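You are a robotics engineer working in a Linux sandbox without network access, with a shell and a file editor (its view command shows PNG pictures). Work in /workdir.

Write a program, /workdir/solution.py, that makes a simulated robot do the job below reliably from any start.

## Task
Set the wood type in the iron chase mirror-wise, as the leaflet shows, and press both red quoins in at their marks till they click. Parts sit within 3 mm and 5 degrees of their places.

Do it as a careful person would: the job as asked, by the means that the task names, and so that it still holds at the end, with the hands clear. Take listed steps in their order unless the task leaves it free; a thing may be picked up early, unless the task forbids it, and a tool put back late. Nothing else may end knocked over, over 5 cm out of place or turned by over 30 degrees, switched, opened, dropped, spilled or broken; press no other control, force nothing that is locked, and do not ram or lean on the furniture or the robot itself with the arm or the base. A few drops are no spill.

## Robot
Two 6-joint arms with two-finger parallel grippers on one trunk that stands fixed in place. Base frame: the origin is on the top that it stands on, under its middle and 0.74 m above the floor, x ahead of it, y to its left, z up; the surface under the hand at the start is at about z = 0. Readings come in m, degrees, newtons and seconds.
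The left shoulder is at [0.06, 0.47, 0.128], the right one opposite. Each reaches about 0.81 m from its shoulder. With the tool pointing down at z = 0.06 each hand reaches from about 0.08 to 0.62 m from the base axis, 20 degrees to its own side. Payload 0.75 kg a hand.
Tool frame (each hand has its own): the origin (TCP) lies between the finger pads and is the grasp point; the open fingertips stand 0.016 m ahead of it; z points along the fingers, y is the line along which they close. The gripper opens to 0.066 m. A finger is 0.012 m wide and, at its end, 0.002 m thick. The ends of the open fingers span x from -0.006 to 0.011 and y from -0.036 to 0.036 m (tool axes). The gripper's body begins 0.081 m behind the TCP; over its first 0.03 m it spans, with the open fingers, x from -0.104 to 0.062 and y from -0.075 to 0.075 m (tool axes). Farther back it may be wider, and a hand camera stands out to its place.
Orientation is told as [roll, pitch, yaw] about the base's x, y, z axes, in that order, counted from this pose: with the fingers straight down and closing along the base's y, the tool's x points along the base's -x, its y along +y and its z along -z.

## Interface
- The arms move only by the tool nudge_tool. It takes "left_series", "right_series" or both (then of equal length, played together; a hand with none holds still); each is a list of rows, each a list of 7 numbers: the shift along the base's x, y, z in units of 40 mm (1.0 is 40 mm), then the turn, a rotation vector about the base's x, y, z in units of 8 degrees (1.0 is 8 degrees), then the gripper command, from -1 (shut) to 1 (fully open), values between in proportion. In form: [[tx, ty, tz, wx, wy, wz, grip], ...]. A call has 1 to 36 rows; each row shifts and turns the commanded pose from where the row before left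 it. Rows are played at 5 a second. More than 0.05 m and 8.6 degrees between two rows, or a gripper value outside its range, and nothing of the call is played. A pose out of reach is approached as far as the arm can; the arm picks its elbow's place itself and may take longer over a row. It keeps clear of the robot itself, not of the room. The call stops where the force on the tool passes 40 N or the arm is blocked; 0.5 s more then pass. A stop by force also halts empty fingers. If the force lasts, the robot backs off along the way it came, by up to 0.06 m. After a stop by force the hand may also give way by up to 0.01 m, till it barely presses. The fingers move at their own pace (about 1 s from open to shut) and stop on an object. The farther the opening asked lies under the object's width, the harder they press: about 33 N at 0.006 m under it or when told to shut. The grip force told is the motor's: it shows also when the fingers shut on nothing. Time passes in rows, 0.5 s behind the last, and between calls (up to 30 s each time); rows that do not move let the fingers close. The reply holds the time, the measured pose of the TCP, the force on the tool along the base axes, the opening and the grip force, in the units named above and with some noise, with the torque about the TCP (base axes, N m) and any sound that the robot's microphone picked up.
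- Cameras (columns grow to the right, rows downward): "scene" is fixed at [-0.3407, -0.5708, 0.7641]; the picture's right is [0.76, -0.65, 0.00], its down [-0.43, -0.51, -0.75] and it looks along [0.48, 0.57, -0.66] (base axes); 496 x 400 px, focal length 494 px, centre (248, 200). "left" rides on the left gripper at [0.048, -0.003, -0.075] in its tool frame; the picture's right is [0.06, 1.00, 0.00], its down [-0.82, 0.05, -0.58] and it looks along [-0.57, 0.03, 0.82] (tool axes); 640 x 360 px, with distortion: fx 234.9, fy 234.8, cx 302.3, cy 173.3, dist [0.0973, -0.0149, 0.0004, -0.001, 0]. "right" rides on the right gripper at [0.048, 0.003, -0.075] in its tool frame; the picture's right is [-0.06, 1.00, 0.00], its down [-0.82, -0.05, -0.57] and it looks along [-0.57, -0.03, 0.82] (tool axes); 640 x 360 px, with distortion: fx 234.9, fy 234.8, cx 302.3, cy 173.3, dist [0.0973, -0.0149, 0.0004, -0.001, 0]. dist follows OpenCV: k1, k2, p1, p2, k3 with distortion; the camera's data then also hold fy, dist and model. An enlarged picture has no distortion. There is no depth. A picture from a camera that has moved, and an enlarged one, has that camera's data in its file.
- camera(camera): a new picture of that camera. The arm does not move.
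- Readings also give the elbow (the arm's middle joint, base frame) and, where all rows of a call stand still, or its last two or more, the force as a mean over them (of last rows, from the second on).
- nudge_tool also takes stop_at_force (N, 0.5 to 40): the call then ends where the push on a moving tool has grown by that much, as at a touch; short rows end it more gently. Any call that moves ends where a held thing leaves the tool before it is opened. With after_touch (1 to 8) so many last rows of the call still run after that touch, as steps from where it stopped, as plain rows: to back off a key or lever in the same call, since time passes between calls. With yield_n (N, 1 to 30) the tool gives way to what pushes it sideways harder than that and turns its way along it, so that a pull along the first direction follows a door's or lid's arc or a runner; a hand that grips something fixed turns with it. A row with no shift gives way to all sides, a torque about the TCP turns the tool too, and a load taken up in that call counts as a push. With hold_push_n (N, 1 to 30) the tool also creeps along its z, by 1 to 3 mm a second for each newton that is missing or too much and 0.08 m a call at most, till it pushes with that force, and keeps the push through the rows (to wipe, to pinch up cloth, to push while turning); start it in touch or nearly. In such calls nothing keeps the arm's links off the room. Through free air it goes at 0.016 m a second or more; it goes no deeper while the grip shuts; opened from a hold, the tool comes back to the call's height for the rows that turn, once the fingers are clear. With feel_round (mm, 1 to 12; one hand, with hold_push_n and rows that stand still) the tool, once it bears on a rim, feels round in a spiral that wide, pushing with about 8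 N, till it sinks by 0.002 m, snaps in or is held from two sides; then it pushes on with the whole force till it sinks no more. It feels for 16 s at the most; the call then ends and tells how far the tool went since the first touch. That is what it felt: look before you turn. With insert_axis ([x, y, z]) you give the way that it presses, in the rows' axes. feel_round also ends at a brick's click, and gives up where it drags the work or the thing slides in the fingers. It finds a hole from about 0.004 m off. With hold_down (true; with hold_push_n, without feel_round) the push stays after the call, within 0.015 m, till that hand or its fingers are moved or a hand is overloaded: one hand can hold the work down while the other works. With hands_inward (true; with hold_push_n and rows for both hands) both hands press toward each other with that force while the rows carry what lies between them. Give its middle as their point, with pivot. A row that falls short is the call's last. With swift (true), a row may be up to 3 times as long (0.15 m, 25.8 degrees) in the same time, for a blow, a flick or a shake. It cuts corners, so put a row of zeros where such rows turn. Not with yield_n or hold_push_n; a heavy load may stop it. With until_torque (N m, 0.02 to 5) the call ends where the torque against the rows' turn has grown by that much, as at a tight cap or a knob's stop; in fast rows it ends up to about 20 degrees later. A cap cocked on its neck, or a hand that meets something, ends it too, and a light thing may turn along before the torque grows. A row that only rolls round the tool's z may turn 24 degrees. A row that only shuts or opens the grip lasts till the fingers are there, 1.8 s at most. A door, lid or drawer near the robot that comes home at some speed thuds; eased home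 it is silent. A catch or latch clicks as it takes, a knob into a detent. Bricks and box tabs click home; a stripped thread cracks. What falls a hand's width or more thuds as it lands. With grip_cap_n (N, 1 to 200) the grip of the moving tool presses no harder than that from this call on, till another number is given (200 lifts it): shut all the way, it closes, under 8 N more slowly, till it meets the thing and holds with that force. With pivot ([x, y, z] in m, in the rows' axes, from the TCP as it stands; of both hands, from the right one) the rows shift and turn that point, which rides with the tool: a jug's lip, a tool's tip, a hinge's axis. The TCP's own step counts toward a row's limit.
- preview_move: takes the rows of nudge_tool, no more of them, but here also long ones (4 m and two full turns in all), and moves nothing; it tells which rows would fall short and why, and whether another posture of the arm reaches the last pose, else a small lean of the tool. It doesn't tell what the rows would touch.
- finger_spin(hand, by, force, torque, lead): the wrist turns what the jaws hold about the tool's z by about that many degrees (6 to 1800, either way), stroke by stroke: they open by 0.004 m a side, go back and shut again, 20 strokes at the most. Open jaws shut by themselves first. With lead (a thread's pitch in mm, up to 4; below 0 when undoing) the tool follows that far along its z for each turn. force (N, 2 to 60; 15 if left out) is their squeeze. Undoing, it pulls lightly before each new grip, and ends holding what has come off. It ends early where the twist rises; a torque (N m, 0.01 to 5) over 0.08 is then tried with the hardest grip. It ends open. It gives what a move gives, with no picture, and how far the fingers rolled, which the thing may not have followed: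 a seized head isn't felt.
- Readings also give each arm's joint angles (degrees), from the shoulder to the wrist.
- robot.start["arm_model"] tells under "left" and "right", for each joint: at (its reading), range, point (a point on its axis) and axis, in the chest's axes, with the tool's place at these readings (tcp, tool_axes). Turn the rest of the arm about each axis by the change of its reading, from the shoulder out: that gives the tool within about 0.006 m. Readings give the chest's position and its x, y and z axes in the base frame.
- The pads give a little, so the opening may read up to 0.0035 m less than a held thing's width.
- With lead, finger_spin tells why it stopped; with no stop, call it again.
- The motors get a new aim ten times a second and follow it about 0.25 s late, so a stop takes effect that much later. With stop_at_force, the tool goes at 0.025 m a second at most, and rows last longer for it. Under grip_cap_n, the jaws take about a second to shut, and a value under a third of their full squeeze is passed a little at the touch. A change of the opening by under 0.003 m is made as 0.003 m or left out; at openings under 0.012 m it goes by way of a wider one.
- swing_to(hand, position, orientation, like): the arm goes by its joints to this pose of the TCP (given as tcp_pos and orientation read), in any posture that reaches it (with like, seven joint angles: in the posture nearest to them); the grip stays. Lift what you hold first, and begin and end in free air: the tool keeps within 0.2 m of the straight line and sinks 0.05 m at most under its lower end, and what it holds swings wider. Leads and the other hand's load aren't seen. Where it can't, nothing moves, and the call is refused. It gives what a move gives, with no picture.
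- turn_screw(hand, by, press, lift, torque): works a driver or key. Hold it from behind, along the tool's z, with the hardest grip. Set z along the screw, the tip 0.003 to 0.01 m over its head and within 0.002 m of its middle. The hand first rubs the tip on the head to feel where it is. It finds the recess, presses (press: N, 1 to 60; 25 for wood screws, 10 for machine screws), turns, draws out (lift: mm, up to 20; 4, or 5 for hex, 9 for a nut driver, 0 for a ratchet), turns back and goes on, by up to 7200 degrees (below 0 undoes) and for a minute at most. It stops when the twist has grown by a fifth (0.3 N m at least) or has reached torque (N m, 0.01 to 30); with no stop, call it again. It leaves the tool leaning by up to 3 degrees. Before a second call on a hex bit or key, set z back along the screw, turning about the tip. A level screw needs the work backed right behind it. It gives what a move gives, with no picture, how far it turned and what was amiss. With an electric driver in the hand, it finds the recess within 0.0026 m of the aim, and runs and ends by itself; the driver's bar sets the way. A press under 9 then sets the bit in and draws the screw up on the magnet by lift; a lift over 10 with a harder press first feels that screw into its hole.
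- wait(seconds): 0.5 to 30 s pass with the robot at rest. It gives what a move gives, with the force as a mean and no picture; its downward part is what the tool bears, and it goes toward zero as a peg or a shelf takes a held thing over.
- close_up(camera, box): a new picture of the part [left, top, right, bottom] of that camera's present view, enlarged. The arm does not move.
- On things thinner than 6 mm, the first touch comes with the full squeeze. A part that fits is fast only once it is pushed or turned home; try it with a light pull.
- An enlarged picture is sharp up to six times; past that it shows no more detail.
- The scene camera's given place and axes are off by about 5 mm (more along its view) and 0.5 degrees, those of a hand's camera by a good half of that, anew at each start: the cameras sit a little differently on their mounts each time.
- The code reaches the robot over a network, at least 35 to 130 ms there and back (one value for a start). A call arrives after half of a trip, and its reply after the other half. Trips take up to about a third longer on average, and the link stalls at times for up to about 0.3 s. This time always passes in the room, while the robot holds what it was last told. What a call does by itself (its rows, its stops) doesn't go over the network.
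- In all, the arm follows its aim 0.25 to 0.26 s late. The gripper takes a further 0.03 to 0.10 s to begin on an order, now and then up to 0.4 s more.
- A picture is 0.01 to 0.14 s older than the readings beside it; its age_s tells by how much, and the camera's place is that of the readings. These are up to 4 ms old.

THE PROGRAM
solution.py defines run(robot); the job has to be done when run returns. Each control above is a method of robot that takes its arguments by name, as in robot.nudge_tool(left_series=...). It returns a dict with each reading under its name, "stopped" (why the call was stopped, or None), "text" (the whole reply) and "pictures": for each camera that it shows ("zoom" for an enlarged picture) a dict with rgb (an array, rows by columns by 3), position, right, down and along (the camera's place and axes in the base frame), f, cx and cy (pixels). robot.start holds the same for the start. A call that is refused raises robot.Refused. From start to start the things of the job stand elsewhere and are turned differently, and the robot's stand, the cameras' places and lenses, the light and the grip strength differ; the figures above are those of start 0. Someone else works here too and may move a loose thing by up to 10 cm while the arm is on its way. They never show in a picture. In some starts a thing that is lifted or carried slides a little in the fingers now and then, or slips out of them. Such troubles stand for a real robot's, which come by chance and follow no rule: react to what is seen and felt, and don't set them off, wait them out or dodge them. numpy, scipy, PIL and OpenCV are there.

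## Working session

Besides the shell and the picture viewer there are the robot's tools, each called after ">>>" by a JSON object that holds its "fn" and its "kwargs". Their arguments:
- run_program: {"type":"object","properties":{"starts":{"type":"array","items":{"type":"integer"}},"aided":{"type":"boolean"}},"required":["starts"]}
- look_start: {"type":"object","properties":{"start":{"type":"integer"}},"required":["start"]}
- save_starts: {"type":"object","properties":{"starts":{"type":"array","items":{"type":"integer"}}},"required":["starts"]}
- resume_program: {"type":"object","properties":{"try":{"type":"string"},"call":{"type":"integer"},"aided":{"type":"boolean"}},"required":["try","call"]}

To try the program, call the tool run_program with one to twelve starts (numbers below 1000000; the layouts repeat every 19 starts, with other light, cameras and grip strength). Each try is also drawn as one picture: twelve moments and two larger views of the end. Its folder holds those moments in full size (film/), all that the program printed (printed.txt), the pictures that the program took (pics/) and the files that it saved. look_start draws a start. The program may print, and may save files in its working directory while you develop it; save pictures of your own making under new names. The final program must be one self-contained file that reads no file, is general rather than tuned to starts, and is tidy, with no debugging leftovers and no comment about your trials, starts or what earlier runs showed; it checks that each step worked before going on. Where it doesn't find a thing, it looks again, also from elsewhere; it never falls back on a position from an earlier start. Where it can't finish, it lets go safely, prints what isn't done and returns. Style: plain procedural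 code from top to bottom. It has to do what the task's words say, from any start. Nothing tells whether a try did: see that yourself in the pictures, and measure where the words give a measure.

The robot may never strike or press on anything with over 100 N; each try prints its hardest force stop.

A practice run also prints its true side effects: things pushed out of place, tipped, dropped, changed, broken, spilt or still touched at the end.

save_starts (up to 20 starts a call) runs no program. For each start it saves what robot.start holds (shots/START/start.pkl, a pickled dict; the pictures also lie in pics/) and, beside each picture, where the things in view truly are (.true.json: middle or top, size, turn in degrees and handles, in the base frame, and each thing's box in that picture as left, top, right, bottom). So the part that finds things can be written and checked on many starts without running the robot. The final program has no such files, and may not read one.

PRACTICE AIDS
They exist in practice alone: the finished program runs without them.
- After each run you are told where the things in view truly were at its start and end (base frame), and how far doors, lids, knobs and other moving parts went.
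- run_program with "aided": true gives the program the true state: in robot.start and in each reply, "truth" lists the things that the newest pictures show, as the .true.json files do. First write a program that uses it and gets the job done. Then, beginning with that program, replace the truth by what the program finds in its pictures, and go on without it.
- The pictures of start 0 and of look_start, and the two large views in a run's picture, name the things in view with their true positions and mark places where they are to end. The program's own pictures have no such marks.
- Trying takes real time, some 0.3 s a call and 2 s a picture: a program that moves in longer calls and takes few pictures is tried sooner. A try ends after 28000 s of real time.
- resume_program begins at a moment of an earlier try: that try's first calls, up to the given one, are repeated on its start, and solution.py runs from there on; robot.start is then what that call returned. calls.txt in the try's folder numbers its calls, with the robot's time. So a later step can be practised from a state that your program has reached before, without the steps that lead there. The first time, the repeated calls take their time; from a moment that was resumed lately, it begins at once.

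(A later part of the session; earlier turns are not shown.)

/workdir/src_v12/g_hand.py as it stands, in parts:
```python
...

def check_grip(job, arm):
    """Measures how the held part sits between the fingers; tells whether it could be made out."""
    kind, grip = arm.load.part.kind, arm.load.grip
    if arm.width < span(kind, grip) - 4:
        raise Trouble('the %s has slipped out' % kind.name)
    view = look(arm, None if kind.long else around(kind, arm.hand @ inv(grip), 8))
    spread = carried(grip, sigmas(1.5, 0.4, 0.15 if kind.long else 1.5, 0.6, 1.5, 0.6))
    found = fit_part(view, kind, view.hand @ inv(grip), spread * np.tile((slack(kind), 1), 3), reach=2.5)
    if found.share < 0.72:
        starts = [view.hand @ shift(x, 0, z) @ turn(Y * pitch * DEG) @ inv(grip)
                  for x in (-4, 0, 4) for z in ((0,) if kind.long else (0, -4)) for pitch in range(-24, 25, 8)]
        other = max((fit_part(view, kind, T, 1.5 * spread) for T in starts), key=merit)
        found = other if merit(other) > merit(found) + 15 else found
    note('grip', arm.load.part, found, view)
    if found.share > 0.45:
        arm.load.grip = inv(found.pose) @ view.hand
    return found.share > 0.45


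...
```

```bash
cd /workdir && sed -i 's/check_grip(job, /check_grip(/' src/g_hand.py src/h_set.py && grep -n 'check_grip' src/*.py && dev/build.sh && cp solution.py final_v2.py && rm -rf src_v12 && cp -r src src_v12 && sed -n 330,700p solution.py
```

```text
src/g_hand.py:60:def check_grip(arm):
src/g_hand.py:114:    check_grip(arm)
src/g_hand.py:134:    check_grip(arm)
src/g_hand.py:159:    check_grip(giver)
src/h_set.py:125:        if not check_grip(arm):
def tones(rgb):
    """Lightness, warmth and greenness, on a scale that depends little on the light."""
    return np.log(rgb + np.float32(50)) @ np.float32([(16.7, 35, -17.5), (16.7, 0, 35), (16.7, -35, -17.5)])


def told_camera(picture):
    T = shift(*np.array(picture['position']) * 1000)
    T[:3, :3] = Rotation.from_matrix(np.array([picture[k] for k in ('right', 'down', 'along')]).T).as_matrix()
    return T


def project(view, points):
    """Pixels of points that are given in the camera's frame."""
    depth = np.maximum(points[..., 2], 1.0)
    x, y = points[..., 0] / depth, points[..., 1] / depth
    k1, k2, p1, p2 = view.dist[:4]
    r = np.minimum(x * x + y * y, 4.0)
    swell = 1 + k1 * r + k2 * r * r
    x, y = x * swell + 2 * p1 * x * y + p2 * (r + 2 * x * x), y * swell + p1 * (r + 2 * y * y) + 2 * p2 * x * y
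    return np.stack([x, y], -1) * view.focal + view.centre


def finger_mask(view, arm):
    mask = np.zeros(view.rgb.shape[:2], np.uint8)
    margin = int(1.6 * view.focal[0] / 100) + 1
    for side in (1, -1):
        for hull in FINGER:
            corners = (np.array(hull) + Y * arm.width / 2) * (1, side, 1)
            lines = corners[:, None] + np.linspace(0, 1, 12)[:, None, None, None] * (corners - corners[:, None])
            pixels = project(view, apply(inv(arm.mount), lines.reshape(-1, 3)))
            cv2.fillConvexPoly(mask, cv2.convexHull(pixels.clip(-5000, 5000).astype(np.int32)), 1)
    return cv2.dilate(mask, cv2.getStructuringElement(cv2.MORPH_ELLIPSE, (2 * margin + 1,) * 2)) > 0


def new_view(arm, picture):
    """A picture with its camera; one that is enlarged more than twice is shrunk to that."""
    shrink = min(1.0, 480 / picture['f'])
    rgb = cv2.resize(picture['rgb'], None, fx=shrink, fy=shrink, interpolation=cv2.INTER_AREA)
    view = Record(rgb=rgb, dist=picture.get('dist', (0, 0, 0, 0)), arm=arm,
                  focal=np.array([picture['f'], picture.get('fy', picture['f'])]) * shrink,
                  centre=np.array([picture['cx'], picture['cy']]) * shrink - 0.5)
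    view.q = joints_for(arm, told_camera(picture) @ inv(arm.told_mount) @ inv(TIPS))
    view.hand = hand_at(arm, view.q)
    view.camera = view.hand @ arm.mount
    view.tones = tones(rgb)
    view.covered = finger_mask(view, arm)
    return view


def look(arm, around=None):
    """A picture from the hand's camera, enlarged round these points if any are given."""
    if around is None:
        view = arm.lens = new_view(arm, arm.robot.camera(camera=arm.name)['pictures'][arm.name])
    else:
        pixels = project(arm.lens, apply(inv(arm.hand @ arm.mount), around))
        size = np.array(arm.lens.rgb.shape[1::-1])
        half = size / 2 * np.clip((np.ptp(pixels, axis=0) / size).max(), 1 / 4, 1)
        middle = np.clip((pixels.min(0) + pixels.max(0)) / 2, half, size - half)
        box = [float(v) for v in (*middle - half, *middle + half)]
        view = new_view(arm, arm.robot.close_up(camera=arm.name, box=box)['pictures']['zoom'])
    arm.q, arm.hand = view.q, view.hand
    return view


# ---------------------------------------------------------------- edge models
# A model has a bevel, solids (convex, as planes) that hide things, and marks: points on its edges,
# each with the edge's direction and the normals of the two faces that meet there.
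# Where it gleams, the rim of its upper face shows more clearly than its outline.

TRUENESS = 0.2          # how far a model's edges may be from the true ones
BLEED = 0.032           # how much the light side of a soft edge spreads into the dark one


def rect(x0, x1, y0, y1):
    return [(x0, y0), (x1, y0), (x1, y1), (x0, y1)]


def new_model(solids, marks, bevel=0, gleams=False, **more):
    return Record(solids=solids, marks=marks, bevel=bevel, gleams=gleams, **more)


def moved(T, solid):
    normals = solid[:, :3] @ T[:3, :3].T
    return np.c_[normals, solid[:, 3] + normals @ T[:3, 3]]


def prism(outline, low, high, T=np.eye(4)):
    """A solid from an anticlockwise outline, with its upper, lower and upright edges."""
    outline = np.array(outline, float)
    side = np.roll(outline, -1, 0) - outline
    normals = np.c_[side[:, 1], -side[:, 0], 0 * side[:, 0]] / np.linalg.norm(side, axis=1)[:, None]
    foot, top = (np.c_[outline, np.full(len(outline), z)] for z in (low, high))
    up = np.tile(Z, (len(outline), 1))
    solid = np.r_[np.c_[normals, (normals * foot).sum(1)], [(0, 0, 1, high), (0, 0, -1, -low)]]
    edges = np.array([np.stack([top, np.roll(top, -1, 0), normals, up], 1),
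                      np.stack([foot, np.roll(foot, -1, 0), normals, -up], 1),
                      np.stack([foot, top, normals, np.roll(normals, 1, 0)], 1)]) @ T[:3, :3].T
    edges[:, :, :2] += T[:3, 3]
    return moved(T, solid), edges


def marks_on(edges, step):
    marks = []
    for start, end, one, other in edges:
        length = np.linalg.norm(end - start)
        count = max(1, round(length / step))
        marks += [(start + (k + 0.5) / count * (end - start), (end - start) / length, one, other)
                  for k in range(count)]
    return np.array(marks)


def hidden(points, eye, solids):
    result = np.zeros(len(points), bool)
    for solid in solids:
        here = points @ solid[:, :3].T - solid[:, 3] + 0.1
        there = solid[:, :3] @ eye - solid[:, 3] + 0.1
        crossing = here / np.where(here == there, 1, here - there)
        enters = np.where((here > 0) & (there <= 0), crossing, 0).max(1)
        leaves = np.where((here <= 0) & (there > 0), crossing, 1).min(1)
        result |= (enters < leaves) & ~((here > 0) & (there > 0)).any(1)
    return result


def in_sight(view, points):
    """Which points (base frame) fall into the picture, clear of the fingers."""
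    local = apply(inv(view.camera), points)
    pixels = project(view, local)
    inside = ((local[..., 2] > 20) & (np.hypot(local[..., 0], local[..., 1]) < 1.6 * local[..., 2])
              & (pixels > 3).all(-1) & (pixels < np.array(view.rgb.shape[1::-1]) - 4).all(-1))
    u, v = pixels[inside].astype(int).T
    inside[inside] = ~view.covered[v, u]
    return inside


def visible_marks(view, model, T, others=()):
    """The marks that the view shows, each moved to where the eye sees its bevelled edge."""
    eye = apply(inv(T), view.camera[:3, 3])
    marks = model.marks[in_sight(view, apply(T, model.marks[:, 0]))]
    toward = (eye - marks[:, 0]) / np.linalg.norm(eye - marks[:, 0], axis=1)[:, None]
    facing = (toward[:, None] * marks[:, 2:]).sum(2)
    shown = ((facing.max(1) > 0.05) & ~hidden(marks[:, 0], eye, model.solids)
             & ~hidden(apply(T, marks[:, 0]), view.camera[:3, 3], others))
    share = np.where(facing.min(1) > 0, 0.5, abs(facing[:, 0]) > abs(facing[:, 1]))
    upward = marks[:, 2:] @ T[2, :3] * model.gleams
    share = np.where(upward.max(1) > 0.7, upward.argmax(1), share)[:, None]
    marks[:, 0] -= model.bevel * (share * marks[:, 2] + (1 - share) * marks[:, 3])
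    return marks[shown]


def across(view, T, marks):
    """The marks' pixels and the directions across their edges in the picture."""
    local = inv(view.camera) @ T
    pixels = project(view, apply(local, marks[:, 0]))
    along = project(view, apply(local, marks[:, 0] + 0.1 * marks[:, 1])) - pixels
    return pixels, along[:, ::-1] * (1, -1) / (np.linalg.norm(along, axis=1)[:, None] + 1e-9)


def nearby_edges(view, pixels, normals, reach):
    """The four strongest edges across each pixel: how far off they lie, and how sure they are."""
    steps = np.arange(-reach - 1.5, reach + 1.6, 0.5)
    profile = 0
    for aside in (-2, -1, 0, 1, 2):
        at = ((pixels + aside * normals[:, ::-1] * (-1, 1))[:, None] + steps[:, None] * normals[:, None])
        profile += cv2.remap(view.tones, at.astype(np.float32), None, cv2.INTER_LINEAR,
                             borderMode=cv2.BORDER_REPLICATE) / 5
    rise = profile[:, 2:] - profile[:, :-2]
    slope = np.linalg.norm(rise, axis=2)
    before, here, after = slope[:, :-2], slope[:, 1:-1], slope[:, 2:]
    softness = 0.25 / np.maximum(2 * here - after - before, 1e-6)
    bleed = BLEED * rise[:, 1:-1, 0] * np.clip(softness * here - 0.3, 0, 1.2)
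    place = steps[2:-2] + softness * (after - before) + bleed
    power = np.where((here > before) & (here >= after), here, 0)
    best = np.argsort(-power, 1)[:, :4]
    return np.take_along_axis(place, best, 1), np.clip((np.take_along_axis(power, best, 1) - 0.9) / 2, 0, 1)


def fit(view, model, guess, spread, reaches=(8, 4, 2), others=(), start=None):
    """Lays the model's edges on the picture's, from a guess that may be off by the spread.

    Gives the pose, the share of the visible marks that found an edge, and the number of those.
    """
    z = np.zeros(spread.shape[1]) if start is None else start
    for reach in reaches:
        T = guess @ twist(spread @ z)
        marks = visible_marks(view, model, T, others)
        if len(marks) < 6:
            return Record(pose=T, share=0.0, hits=0.0, count=0.0, strain=0.0, marks=marks)
        pixels, normals = across(view, T, marks)
        places, power = nearby_edges(view, pixels, normals, reach)

        def drift(pose):
            return ((project(view, apply(inv(view.camera) @ pose, marks[:, 0])) - pixels) * normals).sum(1)

        J = np.stack([drift(T @ twist(0.01 * column)) * 100 for column in spread.T], 1)
        scale = view.focal[0] / np.linalg.norm(apply(T, marks[:, 0]) - view.camera[:3, 3], axis=1).mean()
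        for sigma in np.geomspace(0.6 * reach, max(1.1 if model.gleams else 0.5, 0.15 * reach, TRUENESS * scale), 6):
            gaps = places - drift(guess @ twist(spread @ z))[:, None]
            likely = power * np.exp(-0.5 * (gaps / sigma) ** 2)
            weights = likely / (likely.sum(1, keepdims=True) + 0.2) / (4 * sigma ** 2)
            z = z + np.linalg.solve(J.T @ (J * weights.sum(1)[:, None]) + np.eye(len(z)),
                                    J.T @ (weights * gaps).sum(1) - z)
    hit = likely.max(1)
    clear = np.where(model.gleams & ((marks[:, 2:] @ T[2, :3]).max(1) < 0.7), 0.2, 1)
    return Record(pose=guess @ twist(spread @ z), share=hit @ clear / clear.sum(), hits=hit @ clear,
                  count=clear.sum(), strain=z @ z, marks=marks)


def merit(found):
    return found.hits - 0.4 * found.count - found.strain


def edge_maps(image, blur):
    """For eight directions: how near each pixel is to an edge that runs across that direction."""
    image = cv2.GaussianBlur(tones(image), (0, 0), 0.8)
    slopes = np.array([cv2.Sobel(image, -1, 1, 0), cv2.Sobel(image, -1, 0, 1)]) / 8
    gx, gy = np.take_along_axis(slopes, (slopes ** 2).sum(0).argmax(2)[None, ..., None], 3)[..., 0]
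    power, angle = np.clip((np.hypot(gx, gy) - 0.6) / 1.8, 0, 1), np.arctan2(gy, gx)
    disc = cv2.getStructuringElement(cv2.MORPH_ELLIPSE, (2 * int(blur / 2) + 1,) * 2)
    return np.array([cv2.GaussianBlur(cv2.dilate(power * np.cos(angle - k * np.pi / 8) ** 16, disc), (0, 0), 0.6 * blur)
                     for k in range(8)])


def direction_index(normals):
    return np.round(np.arctan2(normals[..., 1], normals[..., 0]) / np.pi * 8).astype(int) % 8


def search(view, model, guess, spread, blur=6, others=()):
    """Like fit, for a rough guess: tries thousands of poses and fits the most promising ones."""
    marks = visible_marks(view, model, guess, others)
    marks = marks[::max(1, len(marks) // 150)]
    if len(marks) < 6:
        return fit(view, model, guess, spread, others=others)
    maps = np.where(view.covered, 0.15, edge_maps(view.rgb, blur))
    maps = np.pad(maps, ((0, 0), (1, 1), (1, 1)), constant_values=0.15)
    draws = np.random.default_rng(0).normal(size=(4000, spread.shape[1])) * 1.1
    steps = draws @ spread.T
    points = np.einsum('kij,nj->kni', Rotation.from_rotvec(steps[:, 3:]).as_matrix(), marks[:, 0]) + steps[:, None, :3]
    pixels = project(view, apply(inv(view.camera) @ guess, points)) + 1.5
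    u, v = pixels.clip(0, np.array(maps.shape[:0:-1]) - 1).astype(int).transpose(2, 0, 1)
    scores = maps[direction_index(across(view, guess, marks)[1]), v, u].mean(1)
    fits = [fit(view, model, guess, spread, (2 * blur, 8, 4, 2), others, draws[k]) for k in np.argsort(-scores)[:6]]
    return max(fits, key=merit)


def from_above(view, box, height, step):
    """The picture laid flat on the level plane at this height, and where it shows that plane."""
    x, y = np.meshgrid(np.arange(box[0], box[1], step), np.arange(box[2], box[3], step))
    points = np.stack([x, y, np.full(x.shape, height)], -1)
    pixels = project(view, apply(inv(view.camera), points)).astype(np.float32)
    return cv2.remap(view.rgb, pixels, None, cv2.INTER_LINEAR).astype(np.float32), in_sight(view, points)


# ---------------------------------------------------------------- the chase

FLOOR = 12.0                    # its floor above the table
DEPTH, BREADTH, WALL = 61.2, 86.45, 10.0        # half its inside, and the height of its walls
LUG_END, LUG_HEIGHT, MARK = -52.5, 6.7, 45.1


def chase_model():
    solids = [prism(outline, -1, WALL)[0] for outline in (
        rect(DEPTH, 77.5, -102.65, 102.65), rect(-77.5, -DEPTH - 1.6, -102.65, 102.65),
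        rect(-77.5, 77.5, BREADTH, 102.65), rect(-77.5, 77.5, -102.65, -BREADTH))]
    inner = prism(rect(-DEPTH, DEPTH, -BREADTH, BREADTH), 0, WALL)[1]
    inner[:, :, 2] *= -1
    inner[0, 3, :2, 0] -= 1.6
    outer = prism(rect(-77.5, 77.5, -102.65, 102.65), 0, WALL)[1]
    for edges in (inner, outer):
        edges[1, :, 3] = edges[1, :, 2]
    plate, rim = prism(rect(-82.5, 82.5, -120, 120), -FLOOR, 0)
    solids.append(plate)
    edges = [*inner[:2], *outer[:2], *rim[:2]]
    for y in (-71.3, -18.8, 18.8, 71.3):
        lug, corners = prism(rect(-DEPTH, LUG_END, y - 3.8, y + 3.8), 0, LUG_HEIGHT)
        solids.append(lug)
        edges.append(corners[1, :3])
    for y in (-45.35, 45.35):
        edges.append(prism([(-74.1, y + 5.33), (-74.1, y - 5.33), (-64.5, y)], WALL - 1, WALL + 0.1)[1][0])
    return new_model(solids, marks_on(np.concatenate(edges), 3))


CHASE = chase_model()
SURROUNDS = [prism(outline, 0, WALL)[0] for outline in (
    rect(DEPTH, 900, -900, 900), rect(-900, -DEPTH, -900, 900),
    rect(-900, 900, BREADTH, 900), rect(-900, 900, -900, -BREADTH))]
REST = (5, 280, 150)
# Bearing, radius, roll and lean of the views that cover the table; in none does an arm stand far out to its side.
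STATIONS = ((6, 290, 45, -20), (6, 170, 45, 0), (24, 170, -45, 0), (24, 170, 0, -20), (54, 170, 0, -20),
            (96, 230, 90, -20), (78, 290, -90, 0), (84, 320, -90, 0), (72, 350, 0, 0), (54, 380, -90, 0),
            (48, 470, -90, 0), (42, 470, -90, 0), (42, 470, 45, 0), (42, 470, 90, 0), (24, 380, 0, 0),
            (6, 380, 45, 0), (12, 320, 0, 0), (-6, 410, -90, -20))


def upright(x, y, z, yaw):
    return shift(x, y, z) @ turn(Z * yaw)


def station(arm, bearing, radius, height, roll=0):
    """A hand pose in the arm's own terms: degrees toward the middle, distance, height, degrees of roll."""
    angle = -arm.side * bearing * DEG
    return upright(arm.shoulder[0] + radius * np.cos(angle), arm.shoulder[1] + radius * np.sin(angle),
                   height, angle + np.pi + arm.side * roll * DEG)


def calibrate_camera(arm):
    """Finds how the camera sits on the hand, from the outline of the fingers."""
    for bearing in (5, 25, 45):
        move(arm, station(arm, bearing, 280, 150))
        view = look(arm)
        view.covered[:] = False
        edges = [((start + Y * arm.width / 2) * (1, side, 1), (end + Y * arm.width / 2) * (1, side, 1), Z, X)
                 for side in (1, -1) for start, end in FINGER_EDGES]
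        fingers = new_model([], marks_on(edges, 0.7))
        found = search(view, fingers, view.hand, carried(arm.mount, sigmas(2.5, 2.5, 3, 0.6, 0.6, 0.6)))
        if found.share > 0.8:
            arm.mount = inv(found.pose) @ view.camera
            return
    raise Trouble('the %s camera does not show its fingers' % arm.name)


def spot_chase(view):
    """The likeliest pose of the chase in a wide view: a dark frame on a lighter table."""
    box, step = (120, 480, -330, 330), 4
    image, seen = from_above(view, box, FLOOR + WALL, step)
    if seen.sum() < 2000:
        return 0, None
    dark = np.clip(1.4 - 2 * image.mean(2) / np.percentile(image[seen], 65), -0.5, 0.7) * seen
    x, y = np.meshgrid(*[np.arange(-42, 43) * step] * 2)
    best = (0, None)
    for yaw in np.arange(-28, 29, 4) * DEG:
        along, aside = x * np.cos(yaw) + y * np.sin(yaw), y * np.cos(yaw) - x * np.sin(yaw)
        outside = np.maximum(abs(along) - DEPTH, abs(aside) - BREADTH)
        frame = (abs(outside - 8) < 8) * 1.0 - (abs(outside - 44) < 8) * 0.7
        scores = cv2.filter2D(dark, -1, frame, borderType=cv2.BORDER_CONSTANT)
        row, column = np.unravel_index(scores.argmax(), scores.shape)
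        if scores.max() > best[0]:
            best = scores.max(), upright(box[0] + column * step, box[2] + row * step, FLOOR, yaw)
    return best


def seek_chase(view, guess, doubt):
    """Fits the chase in a view whose own pose may be off by doubt (mm)."""
    return search(view, CHASE, guess, carried(inv(guess) @ view.hand, sigmas(1, 1, 1, 0.25, 0.25, 0.25) * doubt))


def add_sighting(job, view, found):
    """Learns from a fit of the chase, if it is a good one."""
    if found.share < 0.5 or len(found.marks) < 250:
        return False
    if not job.sightings:
        job.chase = upright(*found.pose[:2, 3], FLOOR, heading(found.pose))
    job.sightings.append((view.arm, view.q, inv(view.hand) @ found.pose))
    solve_offsets(job)
    return True


def find_chase(job):
    spots = sorted(((*spot_chase(view), view) for view in job.views), key=lambda spot: -spot[0])
    fits = [(view, seek_chase(view, guess, 9)) for score, guess, view in spots[:8] if score > 0]
    if not fits or not add_sighting(job, *max(fits, key=lambda one: merit(one[1]))):
        raise Trouble('the chase is not to be seen')


def solve_offsets(job):
    """The errors of the joint readings and the chase's pose that best explain all sightings of it."""
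    def misses(x):
        chase = upright(x[0], x[1], FLOOR, x[2] * DEG)
        result = []
        for arm, q, seen in job.sightings:
            offset = x[3:9] if arm.side > 0 else x[9:]
            hand = tool_at(arm, q + offset * DEG) @ TIPS
```

>>> {"fn": "run_program", "kwargs": {"starts": [7001,7002,7003,7004,7005,7006,7007,7008,7009,7010,7011,7012]}}

```text
start 7001: the program ran to its end; ended at 1400 s after 767 calls; force stops 0; side effects: none; picture: runs/058_start7001/film.png
truly, at the start (base frame, m): letter p block middle [0.47, -0.203, 0.012], turned 119.0 degrees; letter o block middle [0.132, -0.094, 0.012], turned 89.0 degrees; letter t block middle [0.197, -0.422, 0.012], turned 80.0 degrees; letter s block middle [0.341, 0.128, 0.012], turned -98.0 degrees; wide spacer middle [0.227, 0.226, 0.008], turned -39.0 degrees; ampersand block middle [0.128, -0.219, 0.012], turned 158.0 degrees; thin reglet middle [0.324, 0.172, 0.008], turned -175.0 degrees; letter p block middle [0.201, 0.094, 0.012], turned 128.0 degrees; letter r block middle [0.333, -0.306, 0.012], turned 85.0 degrees; letter i block middle [0.103, 0.335, 0.012], turned -25.0 degrees; letter n block middle [0.217, -0.311, 0.012], turned 10.0 degrees; letter t block middle [0.488, 0.134, 0.012], turned -24.0 degrees; letter s block middle [0.047, -0.256, 0.012], turned 150.0 degrees; narrow spacer middle [0.279, 0.342, 0.008], turned -28.0 degrees; thick reglet middle [0.439, -0.417, 0.008], turned -18.0 degrees; wedge quoin middle [0.482, -0.113, 0.008], turned 102.0 degrees
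truly, at the end (base frame, m): letter p block middle [0.325, -0.172, 0.024], turned -90.0 degrees; letter o block middle [0.325, -0.142, 0.024], turned 90.0 degrees; letter t block middle [0.274, -0.069, 0.024], turned -90.0 degrees; letter s block middle [0.325, -0.088, 0.024], turned -90.0 degrees; wide spacer middle [0.325, -0.062, 0.02], turned -90.0 degrees; ampersand block middle [0.325, -0.032, 0.024], turned -90.0 degrees; thin reglet middle [0.3, -0.1, 0.02], turned 90.0 degrees; letter p block middle [0.274, -0.172, 0.024], turned -90.0 degrees; letter r block middle [0.274, -0.143, 0.024], turned -90.0 degrees; letter i block middle [0.274, -0.121, 0.024], turned -90.0 degrees; letter n block middle [0.274, -0.098, 0.024], turned -90.0 degrees; letter t block middle [0.325, -0.114, 0.024], turned -90.0 degrees; letter s block middle [0.274, -0.043, 0.024], turned -90.0 degrees; narrow spacer middle [0.274, -0.022, 0.02], turned -90.0 degrees; thick reglet middle [0.247, -0.1, 0.02], turned 90.0 degrees; wedge quoin middle [0.232, -0.055, 0.023], turned 90.0 degrees
The forme is set, and both quoins have clicked home.

start 7002: the program ran to its end; ended at 1311 s after 694 calls; force stops 0; side effects: none; picture: runs/058_start7002/film.png
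truly, at the start (base frame, m): letter p block middle [0.324, -0.28, 0.012], turned -153.0 degrees; letter o block middle [0.165, -0.068, 0.012], turned -50.0 degrees; letter t block middle [0.435, -0.332, 0.012], turned -107.0 degrees; letter s block middle [0.265, 0.248, 0.012], turned -113.0 degrees; wide spacer middle [0.125, 0.212, 0.008], turned -64.0 degrees; ampersand block middle [0.145, -0.135, 0.012], turned 16.0 degrees; thin reglet middle [0.363, 0.327, 0.008], turned 81.0 degrees; letter p block middle [0.149, 0.332, 0.012], turned 146.0 degrees; letter r block middle [0.023, -0.147, 0.012], turned 0.0 degrees; letter i block middle [0.157, 0.001, 0.012], turned -32.0 degrees; letter n block middle [0.445, 0.033, 0.012], turned -52.0 degrees; letter t block middle [0.42, 0.286, 0.012], turned -155.0 degrees; letter s block middle [0.057, -0.325, 0.012], turned -44.0 degrees; thick reglet middle [0.396, -0.165, 0.008], turned -162.0 degrees; wedge quoin middle [0.381, 0.159, 0.008], turned -99.0 degrees; wedge quoin middle [0.444, -0.058, 0.008], turned -125.0 degrees
truly, at the end (base frame, m): letter p block middle [0.325, -0.072, 0.024], turned -90.0 degrees; letter o block middle [0.325, -0.042, 0.024], turned -90.0 degrees; letter t block middle [0.274, 0.031, 0.024], turned -90.0 degrees; letter s block middle [0.325, 0.011, 0.024], turned -90.0 degrees; wide spacer middle [0.325, 0.037, 0.02], turned -90.0 degrees; ampersand block middle [0.325, 0.068, 0.024], turned -90.0 degrees; thin reglet middle [0.3, 0.0, 0.02], turned 90.0 degrees; letter p block middle [0.274, -0.072, 0.024], turned -90.0 degrees; letter r block middle [0.274, -0.043, 0.024], turned -90.0 degrees; letter i block middle [0.274, -0.022, 0.024], turned 90.0 degrees; letter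 n block middle [0.274, 0.002, 0.024], turned -90.0 degrees; letter t block middle [0.325, -0.014, 0.024], turned -90.0 degrees; letter s block middle [0.274, 0.057, 0.024], turned -90.0 degrees; narrow spacer middle [0.274, 0.078, 0.02], turned -90.0 degrees; thick reglet middle [0.247, 0.0, 0.02], turned -90.0 degrees; wedge quoin middle [0.232, -0.045, 0.023], turned 90.0 degrees
The forme is set, and both quoins have clicked home.

start 7003: the program ran to its end; ended at 1396 s after 811 calls; force stops 0; side effects: none; picture: runs/058_start7003/film.png
truly, at the start (base frame, m): letter p block middle [0.079, -0.274, 0.012], turned -81.0 degrees; letter o block middle [0.361, 0.14, 0.012], turned 6.0 degrees; letter t block middle [0.313, -0.296, 0.012], turned -27.0 degrees; letter s block middle [0.434, 0.073, 0.012], turned 49.0 degrees; wide spacer middle [0.079, -0.031, 0.008], turned -152.0 degrees; ampersand block middle [0.374, -0.386, 0.012], turned 105.0 degrees; thin reglet middle [0.156, 0.276, 0.008], turned -42.0 degrees; letter p block middle [0.23, 0.073, 0.012], turned -52.0 degrees; letter r block middle [0.151, -0.192, 0.012], turned 7.0 degrees; letter i block middle [0.081, -0.112, 0.012], turned 155.0 degrees; letter n block middle [0.441, -0.366, 0.012], turned -7.0 degrees; letter t block middle [0.255, 0.156, 0.012], turned 115.0 degrees; letter s block middle [0.384, -0.281, 0.012], turned -153.0 degrees; narrow spacer middle [0.082, 0.053, 0.008], turned -31.0 degrees; thick reglet middle [0.555, -0.39, 0.008], turned -71.0 degrees; wedge quoin middle [0.44, -0.119, 0.008], turned 131.0 degrees
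truly, at the end (base frame, m): letter p block middle [0.274, -0.172, 0.024], turned -90.0 degrees; letter o block middle [0.325, -0.142, 0.024], turned 90.0 degrees; letter t block middle [0.325, -0.114, 0.024], turned -90.0 degrees; letter s block middle [0.325, -0.088, 0.024], turned -90.0 degrees; wide spacer middle [0.325, -0.062, 0.02], turned 90.0 degrees; ampersand block middle [0.325, -0.032, 0.024], turned -90.0 degrees; thin reglet middle [0.3, -0.1, 0.02], turned -90.0 degrees; letter p block middle [0.325, -0.172, 0.024], turned -90.0 degrees; letter r block middle [0.274, -0.143, 0.024], turned -90.0 degrees; letter i block middle [0.274, -0.122, 0.024], turned -90.0 degrees; letter n block middle [0.274, -0.098, 0.024], turned -90.0 degrees; letter t block middle [0.274, -0.069, 0.024], turned -90.0 degrees; letter s block middle [0.274, -0.043, 0.024], turned -90.0 degrees; narrow spacer middle [0.274, -0.022, 0.02], turned 90.0 degrees; thick reglet middle [0.247, -0.1, 0.02], turned 90.0 degrees; wedge quoin middle [0.232, -0.145, 0.023], turned 90.0 degrees
The forme is set, and both quoins have clicked home.

start 7004: the program ran to its end; ended at 1396 s after 729 calls; force stops 0; side effects: none; picture: runs/058_start7004/film.png
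truly, at the start (base frame, m): letter p block middle [0.273, -0.315, 0.012], turned -15.0 degrees; letter o block middle [0.434, 0.303, 0.012], turned 132.0 degrees; letter t block middle [0.411, -0.386, 0.012], turned -51.0 degrees; letter s block middle [0.263, 0.196, 0.012], turned 146.0 degrees; wide spacer middle [0.208, 0.252, 0.008], turned 11.0 degrees; ampersand block middle [0.1, -0.104, 0.012], turned -147.0 degrees; thin reglet middle [0.399, 0.214, 0.008], turned 29.0 degrees; letter p block middle [0.192, 0.102, 0.012], turned -142.0 degrees; letter r block middle [0.351, -0.311, 0.012], turned 116.0 degrees; letter i block middle [0.252, 0.107, 0.012], turned -172.0 degrees; letter n block middle [0.195, -0.296, 0.012], turned 120.0 degrees; letter t block middle [0.344, 0.094, 0.012], turned -92.0 degrees; letter s block middle [0.12, -0.348, 0.012], turned -28.0 degrees; narrow spacer middle [0.128, 0.052, 0.008], turned 10.0 degrees; thick reglet middle [0.48, -0.33, 0.008], turned 179.0 degrees; wedge quoin middle [0.405, 0.058, 0.008], turned 64.0 degrees
truly, at the end (base frame, m): letter p block middle [0.325, -0.172, 0.024], turned -90.0 degrees; letter o block middle [0.325, -0.142, 0.024], turned -90.0 degrees; letter t block middle [0.274, -0.069, 0.024], turned -90.0 degrees; letter s block middle [0.325, -0.088, 0.024], turned -90.0 degrees; wide spacer middle [0.325, -0.062, 0.02], turned 90.0 degrees; ampersand block middle [0.325, -0.031, 0.024], turned -90.0 degrees; thin reglet middle [0.3, -0.099, 0.02], turned 90.0 degrees; letter p block middle [0.274, -0.172, 0.024], turned -90.0 degrees; letter r block middle [0.274, -0.143, 0.024], turned -90.0 degrees; letter i block middle [0.274, -0.121, 0.024], turned -90.0 degrees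; letter n block middle [0.274, -0.098, 0.024], turned -90.0 degrees; letter t block middle [0.325, -0.114, 0.024], turned -90.0 degrees; letter s block middle [0.274, -0.043, 0.024], turned -90.0 degrees; narrow spacer middle [0.274, -0.022, 0.02], turned -90.0 degrees; thick reglet middle [0.247, -0.1, 0.02], turned -90.0 degrees; wedge quoin middle [0.232, -0.145, 0.023], turned 90.0 degrees
The forme is set, and both quoins have clicked home.

start 7005: the program ran to its end; ended at 1276 s after 664 calls; force stops 0; side effects: none; picture: runs/058_start7005/film.png
truly, at the start (base frame, m): letter p block middle [0.272, -0.323, 0.012], turned 4.0 degrees; letter o block middle [0.289, 0.399, 0.012], turned -164.0 degrees; letter t block middle [0.189, -0.184, 0.012], turned 108.0 degrees; letter s block middle [0.316, 0.327, 0.012], turned -59.0 degrees; wide spacer middle [0.37, 0.481, 0.008], turned -93.0 degrees; ampersand block middle [0.138, 0.043, 0.012], turned 108.0 degrees; thin reglet middle [0.093, 0.261, 0.008], turned -16.0 degrees; letter p block middle [0.137, 0.148, 0.012], turned 33.0 degrees; letter r block middle [0.123, -0.069, 0.012], turned -177.0 degrees; letter i block middle [0.208, 0.189, 0.012], turned -174.0 degrees; letter n block middle [0.312, -0.162, 0.012], turned -78.0 degrees; letter t block middle [0.035, 0.165, 0.012], turned 147.0 degrees; letter s block middle [0.169, -0.243, 0.012], turned 12.0 degrees; narrow spacer middle [0.43, 0.076, 0.008], turned 46.0 degrees; thick reglet middle [0.405, -0.302, 0.008], turned -159.0 degrees; wedge quoin middle [0.39, 0.178, 0.008], turned 36.0 degrees
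truly, at the end (base frame, m): letter p block middle [0.325, -0.072, 0.024], turned -90.0 degrees; letter o block middle [0.325, -0.042, 0.024], turned -90.0 degrees; letter t block middle [0.325, -0.014, 0.024], turned -90.0 degrees; letter s block middle [0.274, 0.057, 0.024], turned -90.0 degrees; wide spacer middle [0.325, 0.038, 0.02], turned 90.0 degrees; ampersand block middle [0.325, 0.068, 0.024], turned -90.0 degrees; thin reglet middle [0.3, 0.0, 0.02], turned 90.0 degrees; letter p block middle [0.274, -0.072, 0.024], turned -90.0 degrees; letter r block middle [0.274, -0.043, 0.024], turned -90.0 degrees; letter i block middle [0.274, -0.021, 0.024], turned -90.0 degrees; letter n block middle [0.274, 0.002, 0.024], turned -90.0 degrees; letter t block middle [0.274, 0.031, 0.024], turned -90.0 degrees; letter s block middle [0.325, 0.012, 0.024], turned -90.0 degrees; narrow spacer middle [0.274, 0.078, 0.02], turned -90.0 degrees; thick reglet middle [0.247, 0.0, 0.02], turned -90.0 degrees; wedge quoin middle [0.232, 0.045, 0.023], turned 90.0 degrees
The forme is set, and both quoins have clicked home.

start 7006: the program ran to its end; ended at 1412 s after 721 calls; force stops 0; side effects: none; picture: runs/058_start7006/film.png
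truly, at the start (base frame, m): letter p block middle [0.143, 0.045, 0.012], turned -65.0 degrees; letter o block middle [0.042, 0.316, 0.012], turned 98.0 degrees; letter t block middle [0.257, -0.184, 0.012], turned -66.0 degrees; letter s block middle [0.386, 0.161, 0.012], turned 174.0 degrees; wide spacer middle [0.4, 0.399, 0.008], turned -10.0 degrees; ampersand block middle [0.136, -0.127, 0.012], turned 66.0 degrees; thin reglet middle [0.183, 0.335, 0.008], turned -131.0 degrees; letter p block middle [0.538, 0.256, 0.012], turned 152.0 degrees; letter r block middle [0.213, -0.274, 0.012], turned -143.0 degrees; letter i block middle [0.447, 0.21, 0.012], turned 61.0 degrees; letter n block middle [0.469, 0.033, 0.012], turned -4.0 degrees; letter t block middle [0.067, 0.091, 0.012], turned 146.0 degrees; letter s block middle [0.477, -0.378, 0.012], turned 81.0 degrees; narrow spacer middle [0.214, 0.212, 0.008], turned 32.0 degrees; thick reglet middle [0.384, -0.202, 0.008], turned -140.0 degrees; wedge quoin middle [0.388, 0.038, 0.008], turned -64.0 degrees
truly, at the end (base frame, m): letter p block middle [0.325, -0.072, 0.024], turned -90.0 degrees; letter o block middle [0.325, -0.043, 0.024], turned -90.0 degrees; letter t block middle [0.325, -0.014, 0.024], turned -90.0 degrees; letter s block middle [0.325, 0.011, 0.024], turned -90.0 degrees; wide spacer middle [0.325, 0.038, 0.02], turned 90.0 degrees; ampersand block middle [0.325, 0.068, 0.024], turned -90.0 degrees; thin reglet middle [0.3, 0.0, 0.02], turned 90.0 degrees; letter p block middle [0.274, -0.072, 0.024], turned -90.0 degrees; letter r block middle [0.274, -0.043, 0.024], turned -90.0 degrees; letter i block middle [0.274, -0.021, 0.024], turned -90.0 degrees; letter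 n block middle [0.274, 0.002, 0.024], turned -90.0 degrees; letter t block middle [0.274, 0.031, 0.024], turned -90.0 degrees; letter s block middle [0.274, 0.057, 0.024], turned -90.0 degrees; narrow spacer middle [0.274, 0.078, 0.02], turned -90.0 degrees; thick reglet middle [0.247, 0.0, 0.02], turned -90.0 degrees; wedge quoin middle [0.232, -0.045, 0.023], turned 90.0 degrees
The forme is set, and both quoins have clicked home.

start 7007: the program ran to its end; ended at 1369 s after 729 calls; force stops 0; side effects: none; picture: runs/058_start7007/film.png
truly, at the start (base frame, m): letter p block middle [0.071, -0.18, 0.012], turned 129.0 degrees; letter o block middle [0.351, 0.273, 0.012], turned 78.0 degrees; letter t block middle [0.381, -0.367, 0.012], turned 39.0 degrees; letter s block middle [0.057, 0.093, 0.012], turned -63.0 degrees; wide spacer middle [0.003, -0.107, 0.008], turned -127.0 degrees; ampersand block middle [0.293, -0.364, 0.012], turned 18.0 degrees; thin reglet middle [0.221, 0.157, 0.008], turned -1.0 degrees; letter p block middle [0.23, 0.279, 0.012], turned -24.0 degrees; letter r block middle [0.136, -0.355, 0.012], turned -78.0 degrees; letter i block middle [0.167, 0.091, 0.012], turned -21.0 degrees; letter n block middle [0.418, -0.506, 0.012], turned -56.0 degrees; letter t block middle [0.125, 0.249, 0.012], turned -114.0 degrees; letter s block middle [0.362, -0.304, 0.012], turned -78.0 degrees; narrow spacer middle [0.198, 0.21, 0.008], turned -57.0 degrees; thick reglet middle [0.37, -0.433, 0.008], turned 3.0 degrees; wedge quoin middle [0.404, -0.067, 0.008], turned -47.0 degrees
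truly, at the end (base frame, m): letter p block middle [0.275, -0.222, 0.024], turned -90.0 degrees; letter o block middle [0.275, -0.192, 0.024], turned -90.0 degrees; letter t block middle [0.275, -0.164, 0.024], turned -90.0 degrees; letter s block middle [0.224, -0.093, 0.024], turned -90.0 degrees; wide spacer middle [0.275, -0.112, 0.02], turned 90.0 degrees; ampersand block middle [0.275, -0.082, 0.024], turned -90.0 degrees; thin reglet middle [0.25, -0.15, 0.02], turned 90.0 degrees; letter p block middle [0.224, -0.222, 0.024], turned -90.0 degrees; letter r block middle [0.224, -0.193, 0.024], turned -90.0 degrees; letter i block middle [0.224, -0.171, 0.024], turned 90.0 degrees; letter n block middle [0.224, -0.148, 0.024], turned -90.0 degrees; letter t block middle [0.224, -0.119, 0.024], turned -90.0 degrees; letter s block middle [0.275, -0.138, 0.024], turned -90.0 degrees; narrow spacer middle [0.224, -0.072, 0.02], turned -90.0 degrees; thick reglet middle [0.197, -0.15, 0.02], turned 90.0 degrees; wedge quoin middle [0.182, -0.105, 0.023], turned 90.0 degrees
The forme is set, and both quoins have clicked home.

start 7008: the program ran to its end; ended at 1379 s after 744 calls; force stops 0; side effects: none; picture: runs/058_start7008/film.png
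truly, at the start (base frame, m): letter p block middle [0.13, -0.197, 0.012], turned 88.0 degrees; letter o block middle [0.122, 0.1, 0.012], turned -49.0 degrees; letter t block middle [0.115, -0.305, 0.012], turned -69.0 degrees; letter s block middle [0.098, 0.327, 0.012], turned 110.0 degrees; wide spacer middle [0.447, 0.375, 0.008], turned 76.0 degrees; ampersand block middle [0.117, 0.196, 0.012], turned 128.0 degrees; thin reglet middle [0.292, 0.524, 0.008], turned 142.0 degrees; letter p block middle [0.455, 0.303, 0.012], turned 20.0 degrees; letter r block middle [0.409, -0.06, 0.012], turned -22.0 degrees; letter i block middle [0.318, -0.045, 0.012], turned -8.0 degrees; letter n block middle [0.117, -0.091, 0.012], turned 133.0 degrees; letter t block middle [0.334, 0.377, 0.012], turned 86.0 degrees; letter s block middle [0.216, -0.092, 0.012], turned -120.0 degrees; narrow spacer middle [0.298, 0.292, 0.008], turned -112.0 degrees; thick reglet middle [0.314, -0.167, 0.008], turned 70.0 degrees; wedge quoin middle [0.422, 0.229, 0.008], turned -176.0 degrees
truly, at the end (base frame, m): letter p block middle [0.325, 0.028, 0.024], turned -90.0 degrees; letter o block middle [0.325, 0.057, 0.024], turned 90.0 degrees; letter t block middle [0.274, 0.131, 0.024], turned -90.0 degrees; letter s block middle [0.274, 0.157, 0.024], turned -90.0 degrees; wide spacer middle [0.325, 0.137, 0.02], turned 90.0 degrees; ampersand block middle [0.325, 0.168, 0.024], turned -90.0 degrees; thin reglet middle [0.3, 0.1, 0.02], turned -90.0 degrees; letter p block middle [0.274, 0.028, 0.024], turned -90.0 degrees; letter r block middle [0.274, 0.057, 0.024], turned -90.0 degrees; letter i block middle [0.274, 0.079, 0.024], turned -90.0 degrees; letter n block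 middle [0.274, 0.102, 0.024], turned -90.0 degrees; letter t block middle [0.325, 0.085, 0.024], turned -90.0 degrees; letter s block middle [0.325, 0.111, 0.024], turned -90.0 degrees; narrow spacer middle [0.274, 0.178, 0.02], turned -90.0 degrees; thick reglet middle [0.247, 0.1, 0.02], turned 90.0 degrees; wedge quoin middle [0.232, 0.145, 0.023], turned 90.0 degrees
The forme is set, and both quoins have clicked home.

start 7009: the program ran to its end; ended at 1192 s after 646 calls; force stops 0; side effects: none; picture: runs/058_start7009/film.png
truly, at the start (base frame, m): letter p block middle [0.362, -0.17, 0.012], turned 151.0 degrees; letter o block middle [0.29, 0.303, 0.012], turned -13.0 degrees; letter t block middle [0.069, 0.125, 0.012], turned 49.0 degrees; letter s block middle [0.414, 0.401, 0.012], turned 37.0 degrees; wide spacer middle [0.311, 0.219, 0.008], turned 139.0 degrees; ampersand block middle [0.429, -0.205, 0.012], turned 170.0 degrees; thin reglet middle [0.172, 0.23, 0.008], turned 7.0 degrees; letter p block middle [0.193, 0.448, 0.012], turned -27.0 degrees; letter r block middle [0.274, -0.209, 0.012], turned 33.0 degrees; letter i block middle [0.122, 0.017, 0.012], turned -172.0 degrees; letter n block middle [0.292, -0.135, 0.012], turned -123.0 degrees; letter t block middle [0.186, 0.348, 0.012], turned -167.0 degrees; letter s block middle [0.08, -0.05, 0.012], turned -120.0 degrees; narrow spacer middle [0.043, 0.243, 0.008], turned -97.0 degrees; thick reglet middle [0.435, -0.033, 0.008], turned -93.0 degrees; wedge quoin middle [0.388, 0.072, 0.011], turned -105.0 degrees
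truly, at the end (base frame, m): letter p block middle [0.275, -0.022, 0.024], turned -90.0 degrees; letter o block middle [0.275, 0.008, 0.024], turned -90.0 degrees; letter t block middle [0.275, 0.036, 0.024], turned -90.0 degrees; letter s block middle [0.224, 0.107, 0.024], turned -90.0 degrees; wide spacer middle [0.275, 0.087, 0.02], turned 90.0 degrees; ampersand block middle [0.275, 0.118, 0.024], turned -90.0 degrees; thin reglet middle [0.25, 0.05, 0.02], turned -90.0 degrees; letter p block middle [0.224, -0.022, 0.024], turned -90.0 degrees; letter r block middle [0.224, 0.007, 0.024], turned -90.0 degrees; letter i block middle [0.224, 0.029, 0.024], turned 90.0 degrees; letter n block middle [0.224, 0.052, 0.024], turned -90.0 degrees; letter t block middle [0.224, 0.081, 0.024], turned -90.0 degrees; letter s block middle [0.275, 0.061, 0.024], turned -90.0 degrees; narrow spacer middle [0.224, 0.128, 0.02], turned -90.0 degrees; thick reglet middle [0.197, 0.05, 0.02], turned -90.0 degrees; wedge quoin middle [0.182, 0.095, 0.023], turned 90.0 degrees
The forme is set, and both quoins have clicked home.

start 7010: the program ran to its end; ended at 1464 s after 772 calls; force stops 0; side effects: none; picture: runs/058_start7010/film.png
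truly, at the start (base frame, m): letter p block middle [0.46, -0.183, 0.012], turned 90.0 degrees; letter o block middle [0.209, 0.149, 0.012], turned 21.0 degrees; letter t block middle [0.18, -0.2, 0.012], turned -58.0 degrees; letter s block middle [0.344, 0.21, 0.012], turned 120.0 degrees; wide spacer middle [0.335, 0.352, 0.008], turned 84.0 degrees; ampersand block middle [0.249, -0.208, 0.012], turned -13.0 degrees; thin reglet middle [0.103, 0.03, 0.008], turned 70.0 degrees; letter p block middle [0.061, 0.338, 0.012], turned -102.0 degrees; letter r block middle [0.21, -0.311, 0.012], turned -113.0 degrees; letter i block middle [0.407, 0.013, 0.012], turned 24.0 degrees; letter n block middle [0.422, -0.333, 0.012], turned -103.0 degrees; letter t block middle [0.266, 0.298, 0.012], turned 133.0 degrees; letter s block middle [0.08, -0.093, 0.012], turned -104.0 degrees; narrow spacer middle [0.221, 0.207, 0.008], turned 62.0 degrees; thick reglet middle [0.379, -0.207, 0.008], turned 79.0 degrees; wedge quoin middle [0.435, 0.138, 0.008], turned -106.0 degrees
truly, at the end (base frame, m): letter p block middle [0.325, -0.072, 0.024], turned -90.0 degrees; letter o block middle [0.325, -0.042, 0.024], turned 90.0 degrees; letter t block middle [0.325, -0.014, 0.024], turned -90.0 degrees; letter s block middle [0.325, 0.011, 0.024], turned -90.0 degrees; wide spacer middle [0.325, 0.037, 0.02], turned -90.0 degrees; ampersand block middle [0.325, 0.068, 0.024], turned -90.0 degrees; thin reglet middle [0.3, 0.0, 0.02], turned 90.0 degrees; letter p block middle [0.274, -0.072, 0.024], turned -90.0 degrees; letter r block middle [0.274, -0.043, 0.024], turned -90.0 degrees; letter i block middle [0.274, -0.022, 0.024], turned -90.0 degrees; letter n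 block middle [0.274, 0.002, 0.024], turned -90.0 degrees; letter t block middle [0.274, 0.031, 0.024], turned -90.0 degrees; letter s block middle [0.274, 0.057, 0.024], turned -90.0 degrees; narrow spacer middle [0.274, 0.078, 0.02], turned -90.0 degrees; thick reglet middle [0.247, 0.0, 0.02], turned -90.0 degrees; wedge quoin middle [0.232, 0.045, 0.023], turned 90.0 degrees
The forme is set, and both quoins have clicked home.

start 7011: the program ran to its end; ended at 1330 s after 676 calls; force stops 0; side effects: none; picture: runs/058_start7011/film.png
truly, at the start (base frame, m): letter p block middle [0.109, -0.023, 0.012], turned 157.0 degrees; letter o block middle [0.318, 0.181, 0.012], turned 28.0 degrees; letter t block middle [0.366, -0.162, 0.012], turned 69.0 degrees; letter s block middle [0.446, 0.377, 0.012], turned -167.0 degrees; wide spacer middle [0.424, 0.047, 0.008], turned -162.0 degrees; ampersand block middle [0.289, -0.214, 0.012], turned 163.0 degrees; thin reglet middle [0.266, 0.317, 0.008], turned 141.0 degrees; letter p block middle [0.014, 0.31, 0.012], turned 65.0 degrees; letter r block middle [0.504, -0.312, 0.012], turned 177.0 degrees; letter i block middle [0.159, 0.295, 0.012], turned -111.0 degrees; letter n block middle [0.158, -0.152, 0.012], turned -13.0 degrees; letter t block middle [0.097, 0.174, 0.012], turned 144.0 degrees; letter s block middle [0.326, -0.283, 0.012], turned 133.0 degrees; narrow spacer middle [0.147, 0.074, 0.008], turned 179.0 degrees; thick reglet middle [0.056, -0.241, 0.008], turned -98.0 degrees; wedge quoin middle [0.386, 0.152, 0.008], turned -175.0 degrees
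truly, at the end (base frame, m): letter p block middle [0.325, -0.072, 0.024], turned -90.0 degrees; letter o block middle [0.325, -0.043, 0.024], turned 90.0 degrees; letter t block middle [0.325, -0.014, 0.024], turned -90.0 degrees; letter s block middle [0.274, 0.057, 0.024], turned -90.0 degrees; wide spacer middle [0.325, 0.037, 0.02], turned -90.0 degrees; ampersand block middle [0.325, 0.068, 0.024], turned -90.0 degrees; thin reglet middle [0.3, 0.0, 0.02], turned 90.0 degrees; letter p block middle [0.274, -0.072, 0.024], turned -90.0 degrees; letter r block middle [0.274, -0.043, 0.024], turned -90.0 degrees; letter i block middle [0.274, -0.022, 0.024], turned 90.0 degrees; letter n block middle [0.274, 0.002, 0.024], turned -90.0 degrees; letter t block middle [0.274, 0.031, 0.024], turned -90.0 degrees; letter s block middle [0.325, 0.011, 0.024], turned -90.0 degrees; narrow spacer middle [0.274, 0.078, 0.02], turned -90.0 degrees; thick reglet middle [0.247, 0.0, 0.02], turned -90.0 degrees; wedge quoin middle [0.232, 0.045, 0.023], turned 90.0 degrees
The forme is set, and both quoins have clicked home.

start 7012: the program ran to its end; ended at 1302 s after 678 calls; force stops 0; side effects: none; picture: runs/058_start7012/film.png
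truly, at the start (base frame, m): letter p block middle [0.139, -0.233, 0.012], turned -25.0 degrees; letter o block middle [0.191, 0.216, 0.012], turned 89.0 degrees; letter t block middle [0.452, -0.183, 0.012], turned 75.0 degrees; wide spacer middle [0.335, 0.281, 0.008], turned 119.0 degrees; ampersand block middle [0.174, -0.119, 0.012], turned 169.0 degrees; thin reglet middle [0.403, 0.249, 0.008], turned 90.0 degrees; letter p block middle [0.305, 0.199, 0.012], turned -90.0 degrees; letter r block middle [0.148, 0.0, 0.012], turned 123.0 degrees; letter i block middle [0.273, 0.293, 0.012], turned -33.0 degrees; letter n block middle [0.454, -0.032, 0.012], turned 158.0 degrees; letter t block middle [0.048, 0.106, 0.012], turned 30.0 degrees; letter s block middle [0.21, -0.272, 0.012], turned 113.0 degrees; narrow spacer middle [0.082, 0.216, 0.008], turned -137.0 degrees; thick reglet middle [0.416, -0.308, 0.008], turned 169.0 degrees; wedge quoin middle [0.43, 0.098, 0.008], turned -100.0 degrees; wedge quoin middle [0.448, -0.108, 0.008], turned 113.0 degrees
truly, at the end (base frame, m): letter p block middle [0.325, -0.072, 0.024], turned -90.0 degrees; letter o block middle [0.325, -0.042, 0.024], turned 90.0 degrees; letter t block middle [0.325, -0.014, 0.024], turned -90.0 degrees; letter s block middle [0.274, 0.057, 0.024], turned -90.0 degrees; wide spacer middle [0.325, 0.037, 0.02], turned 90.0 degrees; ampersand block middle [0.325, 0.068, 0.024], turned -90.0 degrees; thin reglet middle [0.3, 0.0, 0.02], turned 90.0 degrees; letter p block middle [0.274, -0.072, 0.024], turned -90.0 degrees; letter r block middle [0.274, -0.043, 0.024], turned -90.0 degrees; letter i block middle [0.274, -0.021, 0.024], turned -90.0 degrees; letter n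 block middle [0.274, 0.002, 0.024], turned -90.0 degrees; letter t block middle [0.274, 0.031, 0.024], turned -90.0 degrees; letter s block middle [0.325, 0.011, 0.024], turned -90.0 degrees; narrow spacer middle [0.274, 0.078, 0.02], turned -90.0 degrees; thick reglet middle [0.247, 0.0, 0.02], turned -90.0 degrees; wedge quoin middle [0.232, 0.045, 0.023], turned 90.0 degrees
The forme is set, and both quoins have clicked home.
```

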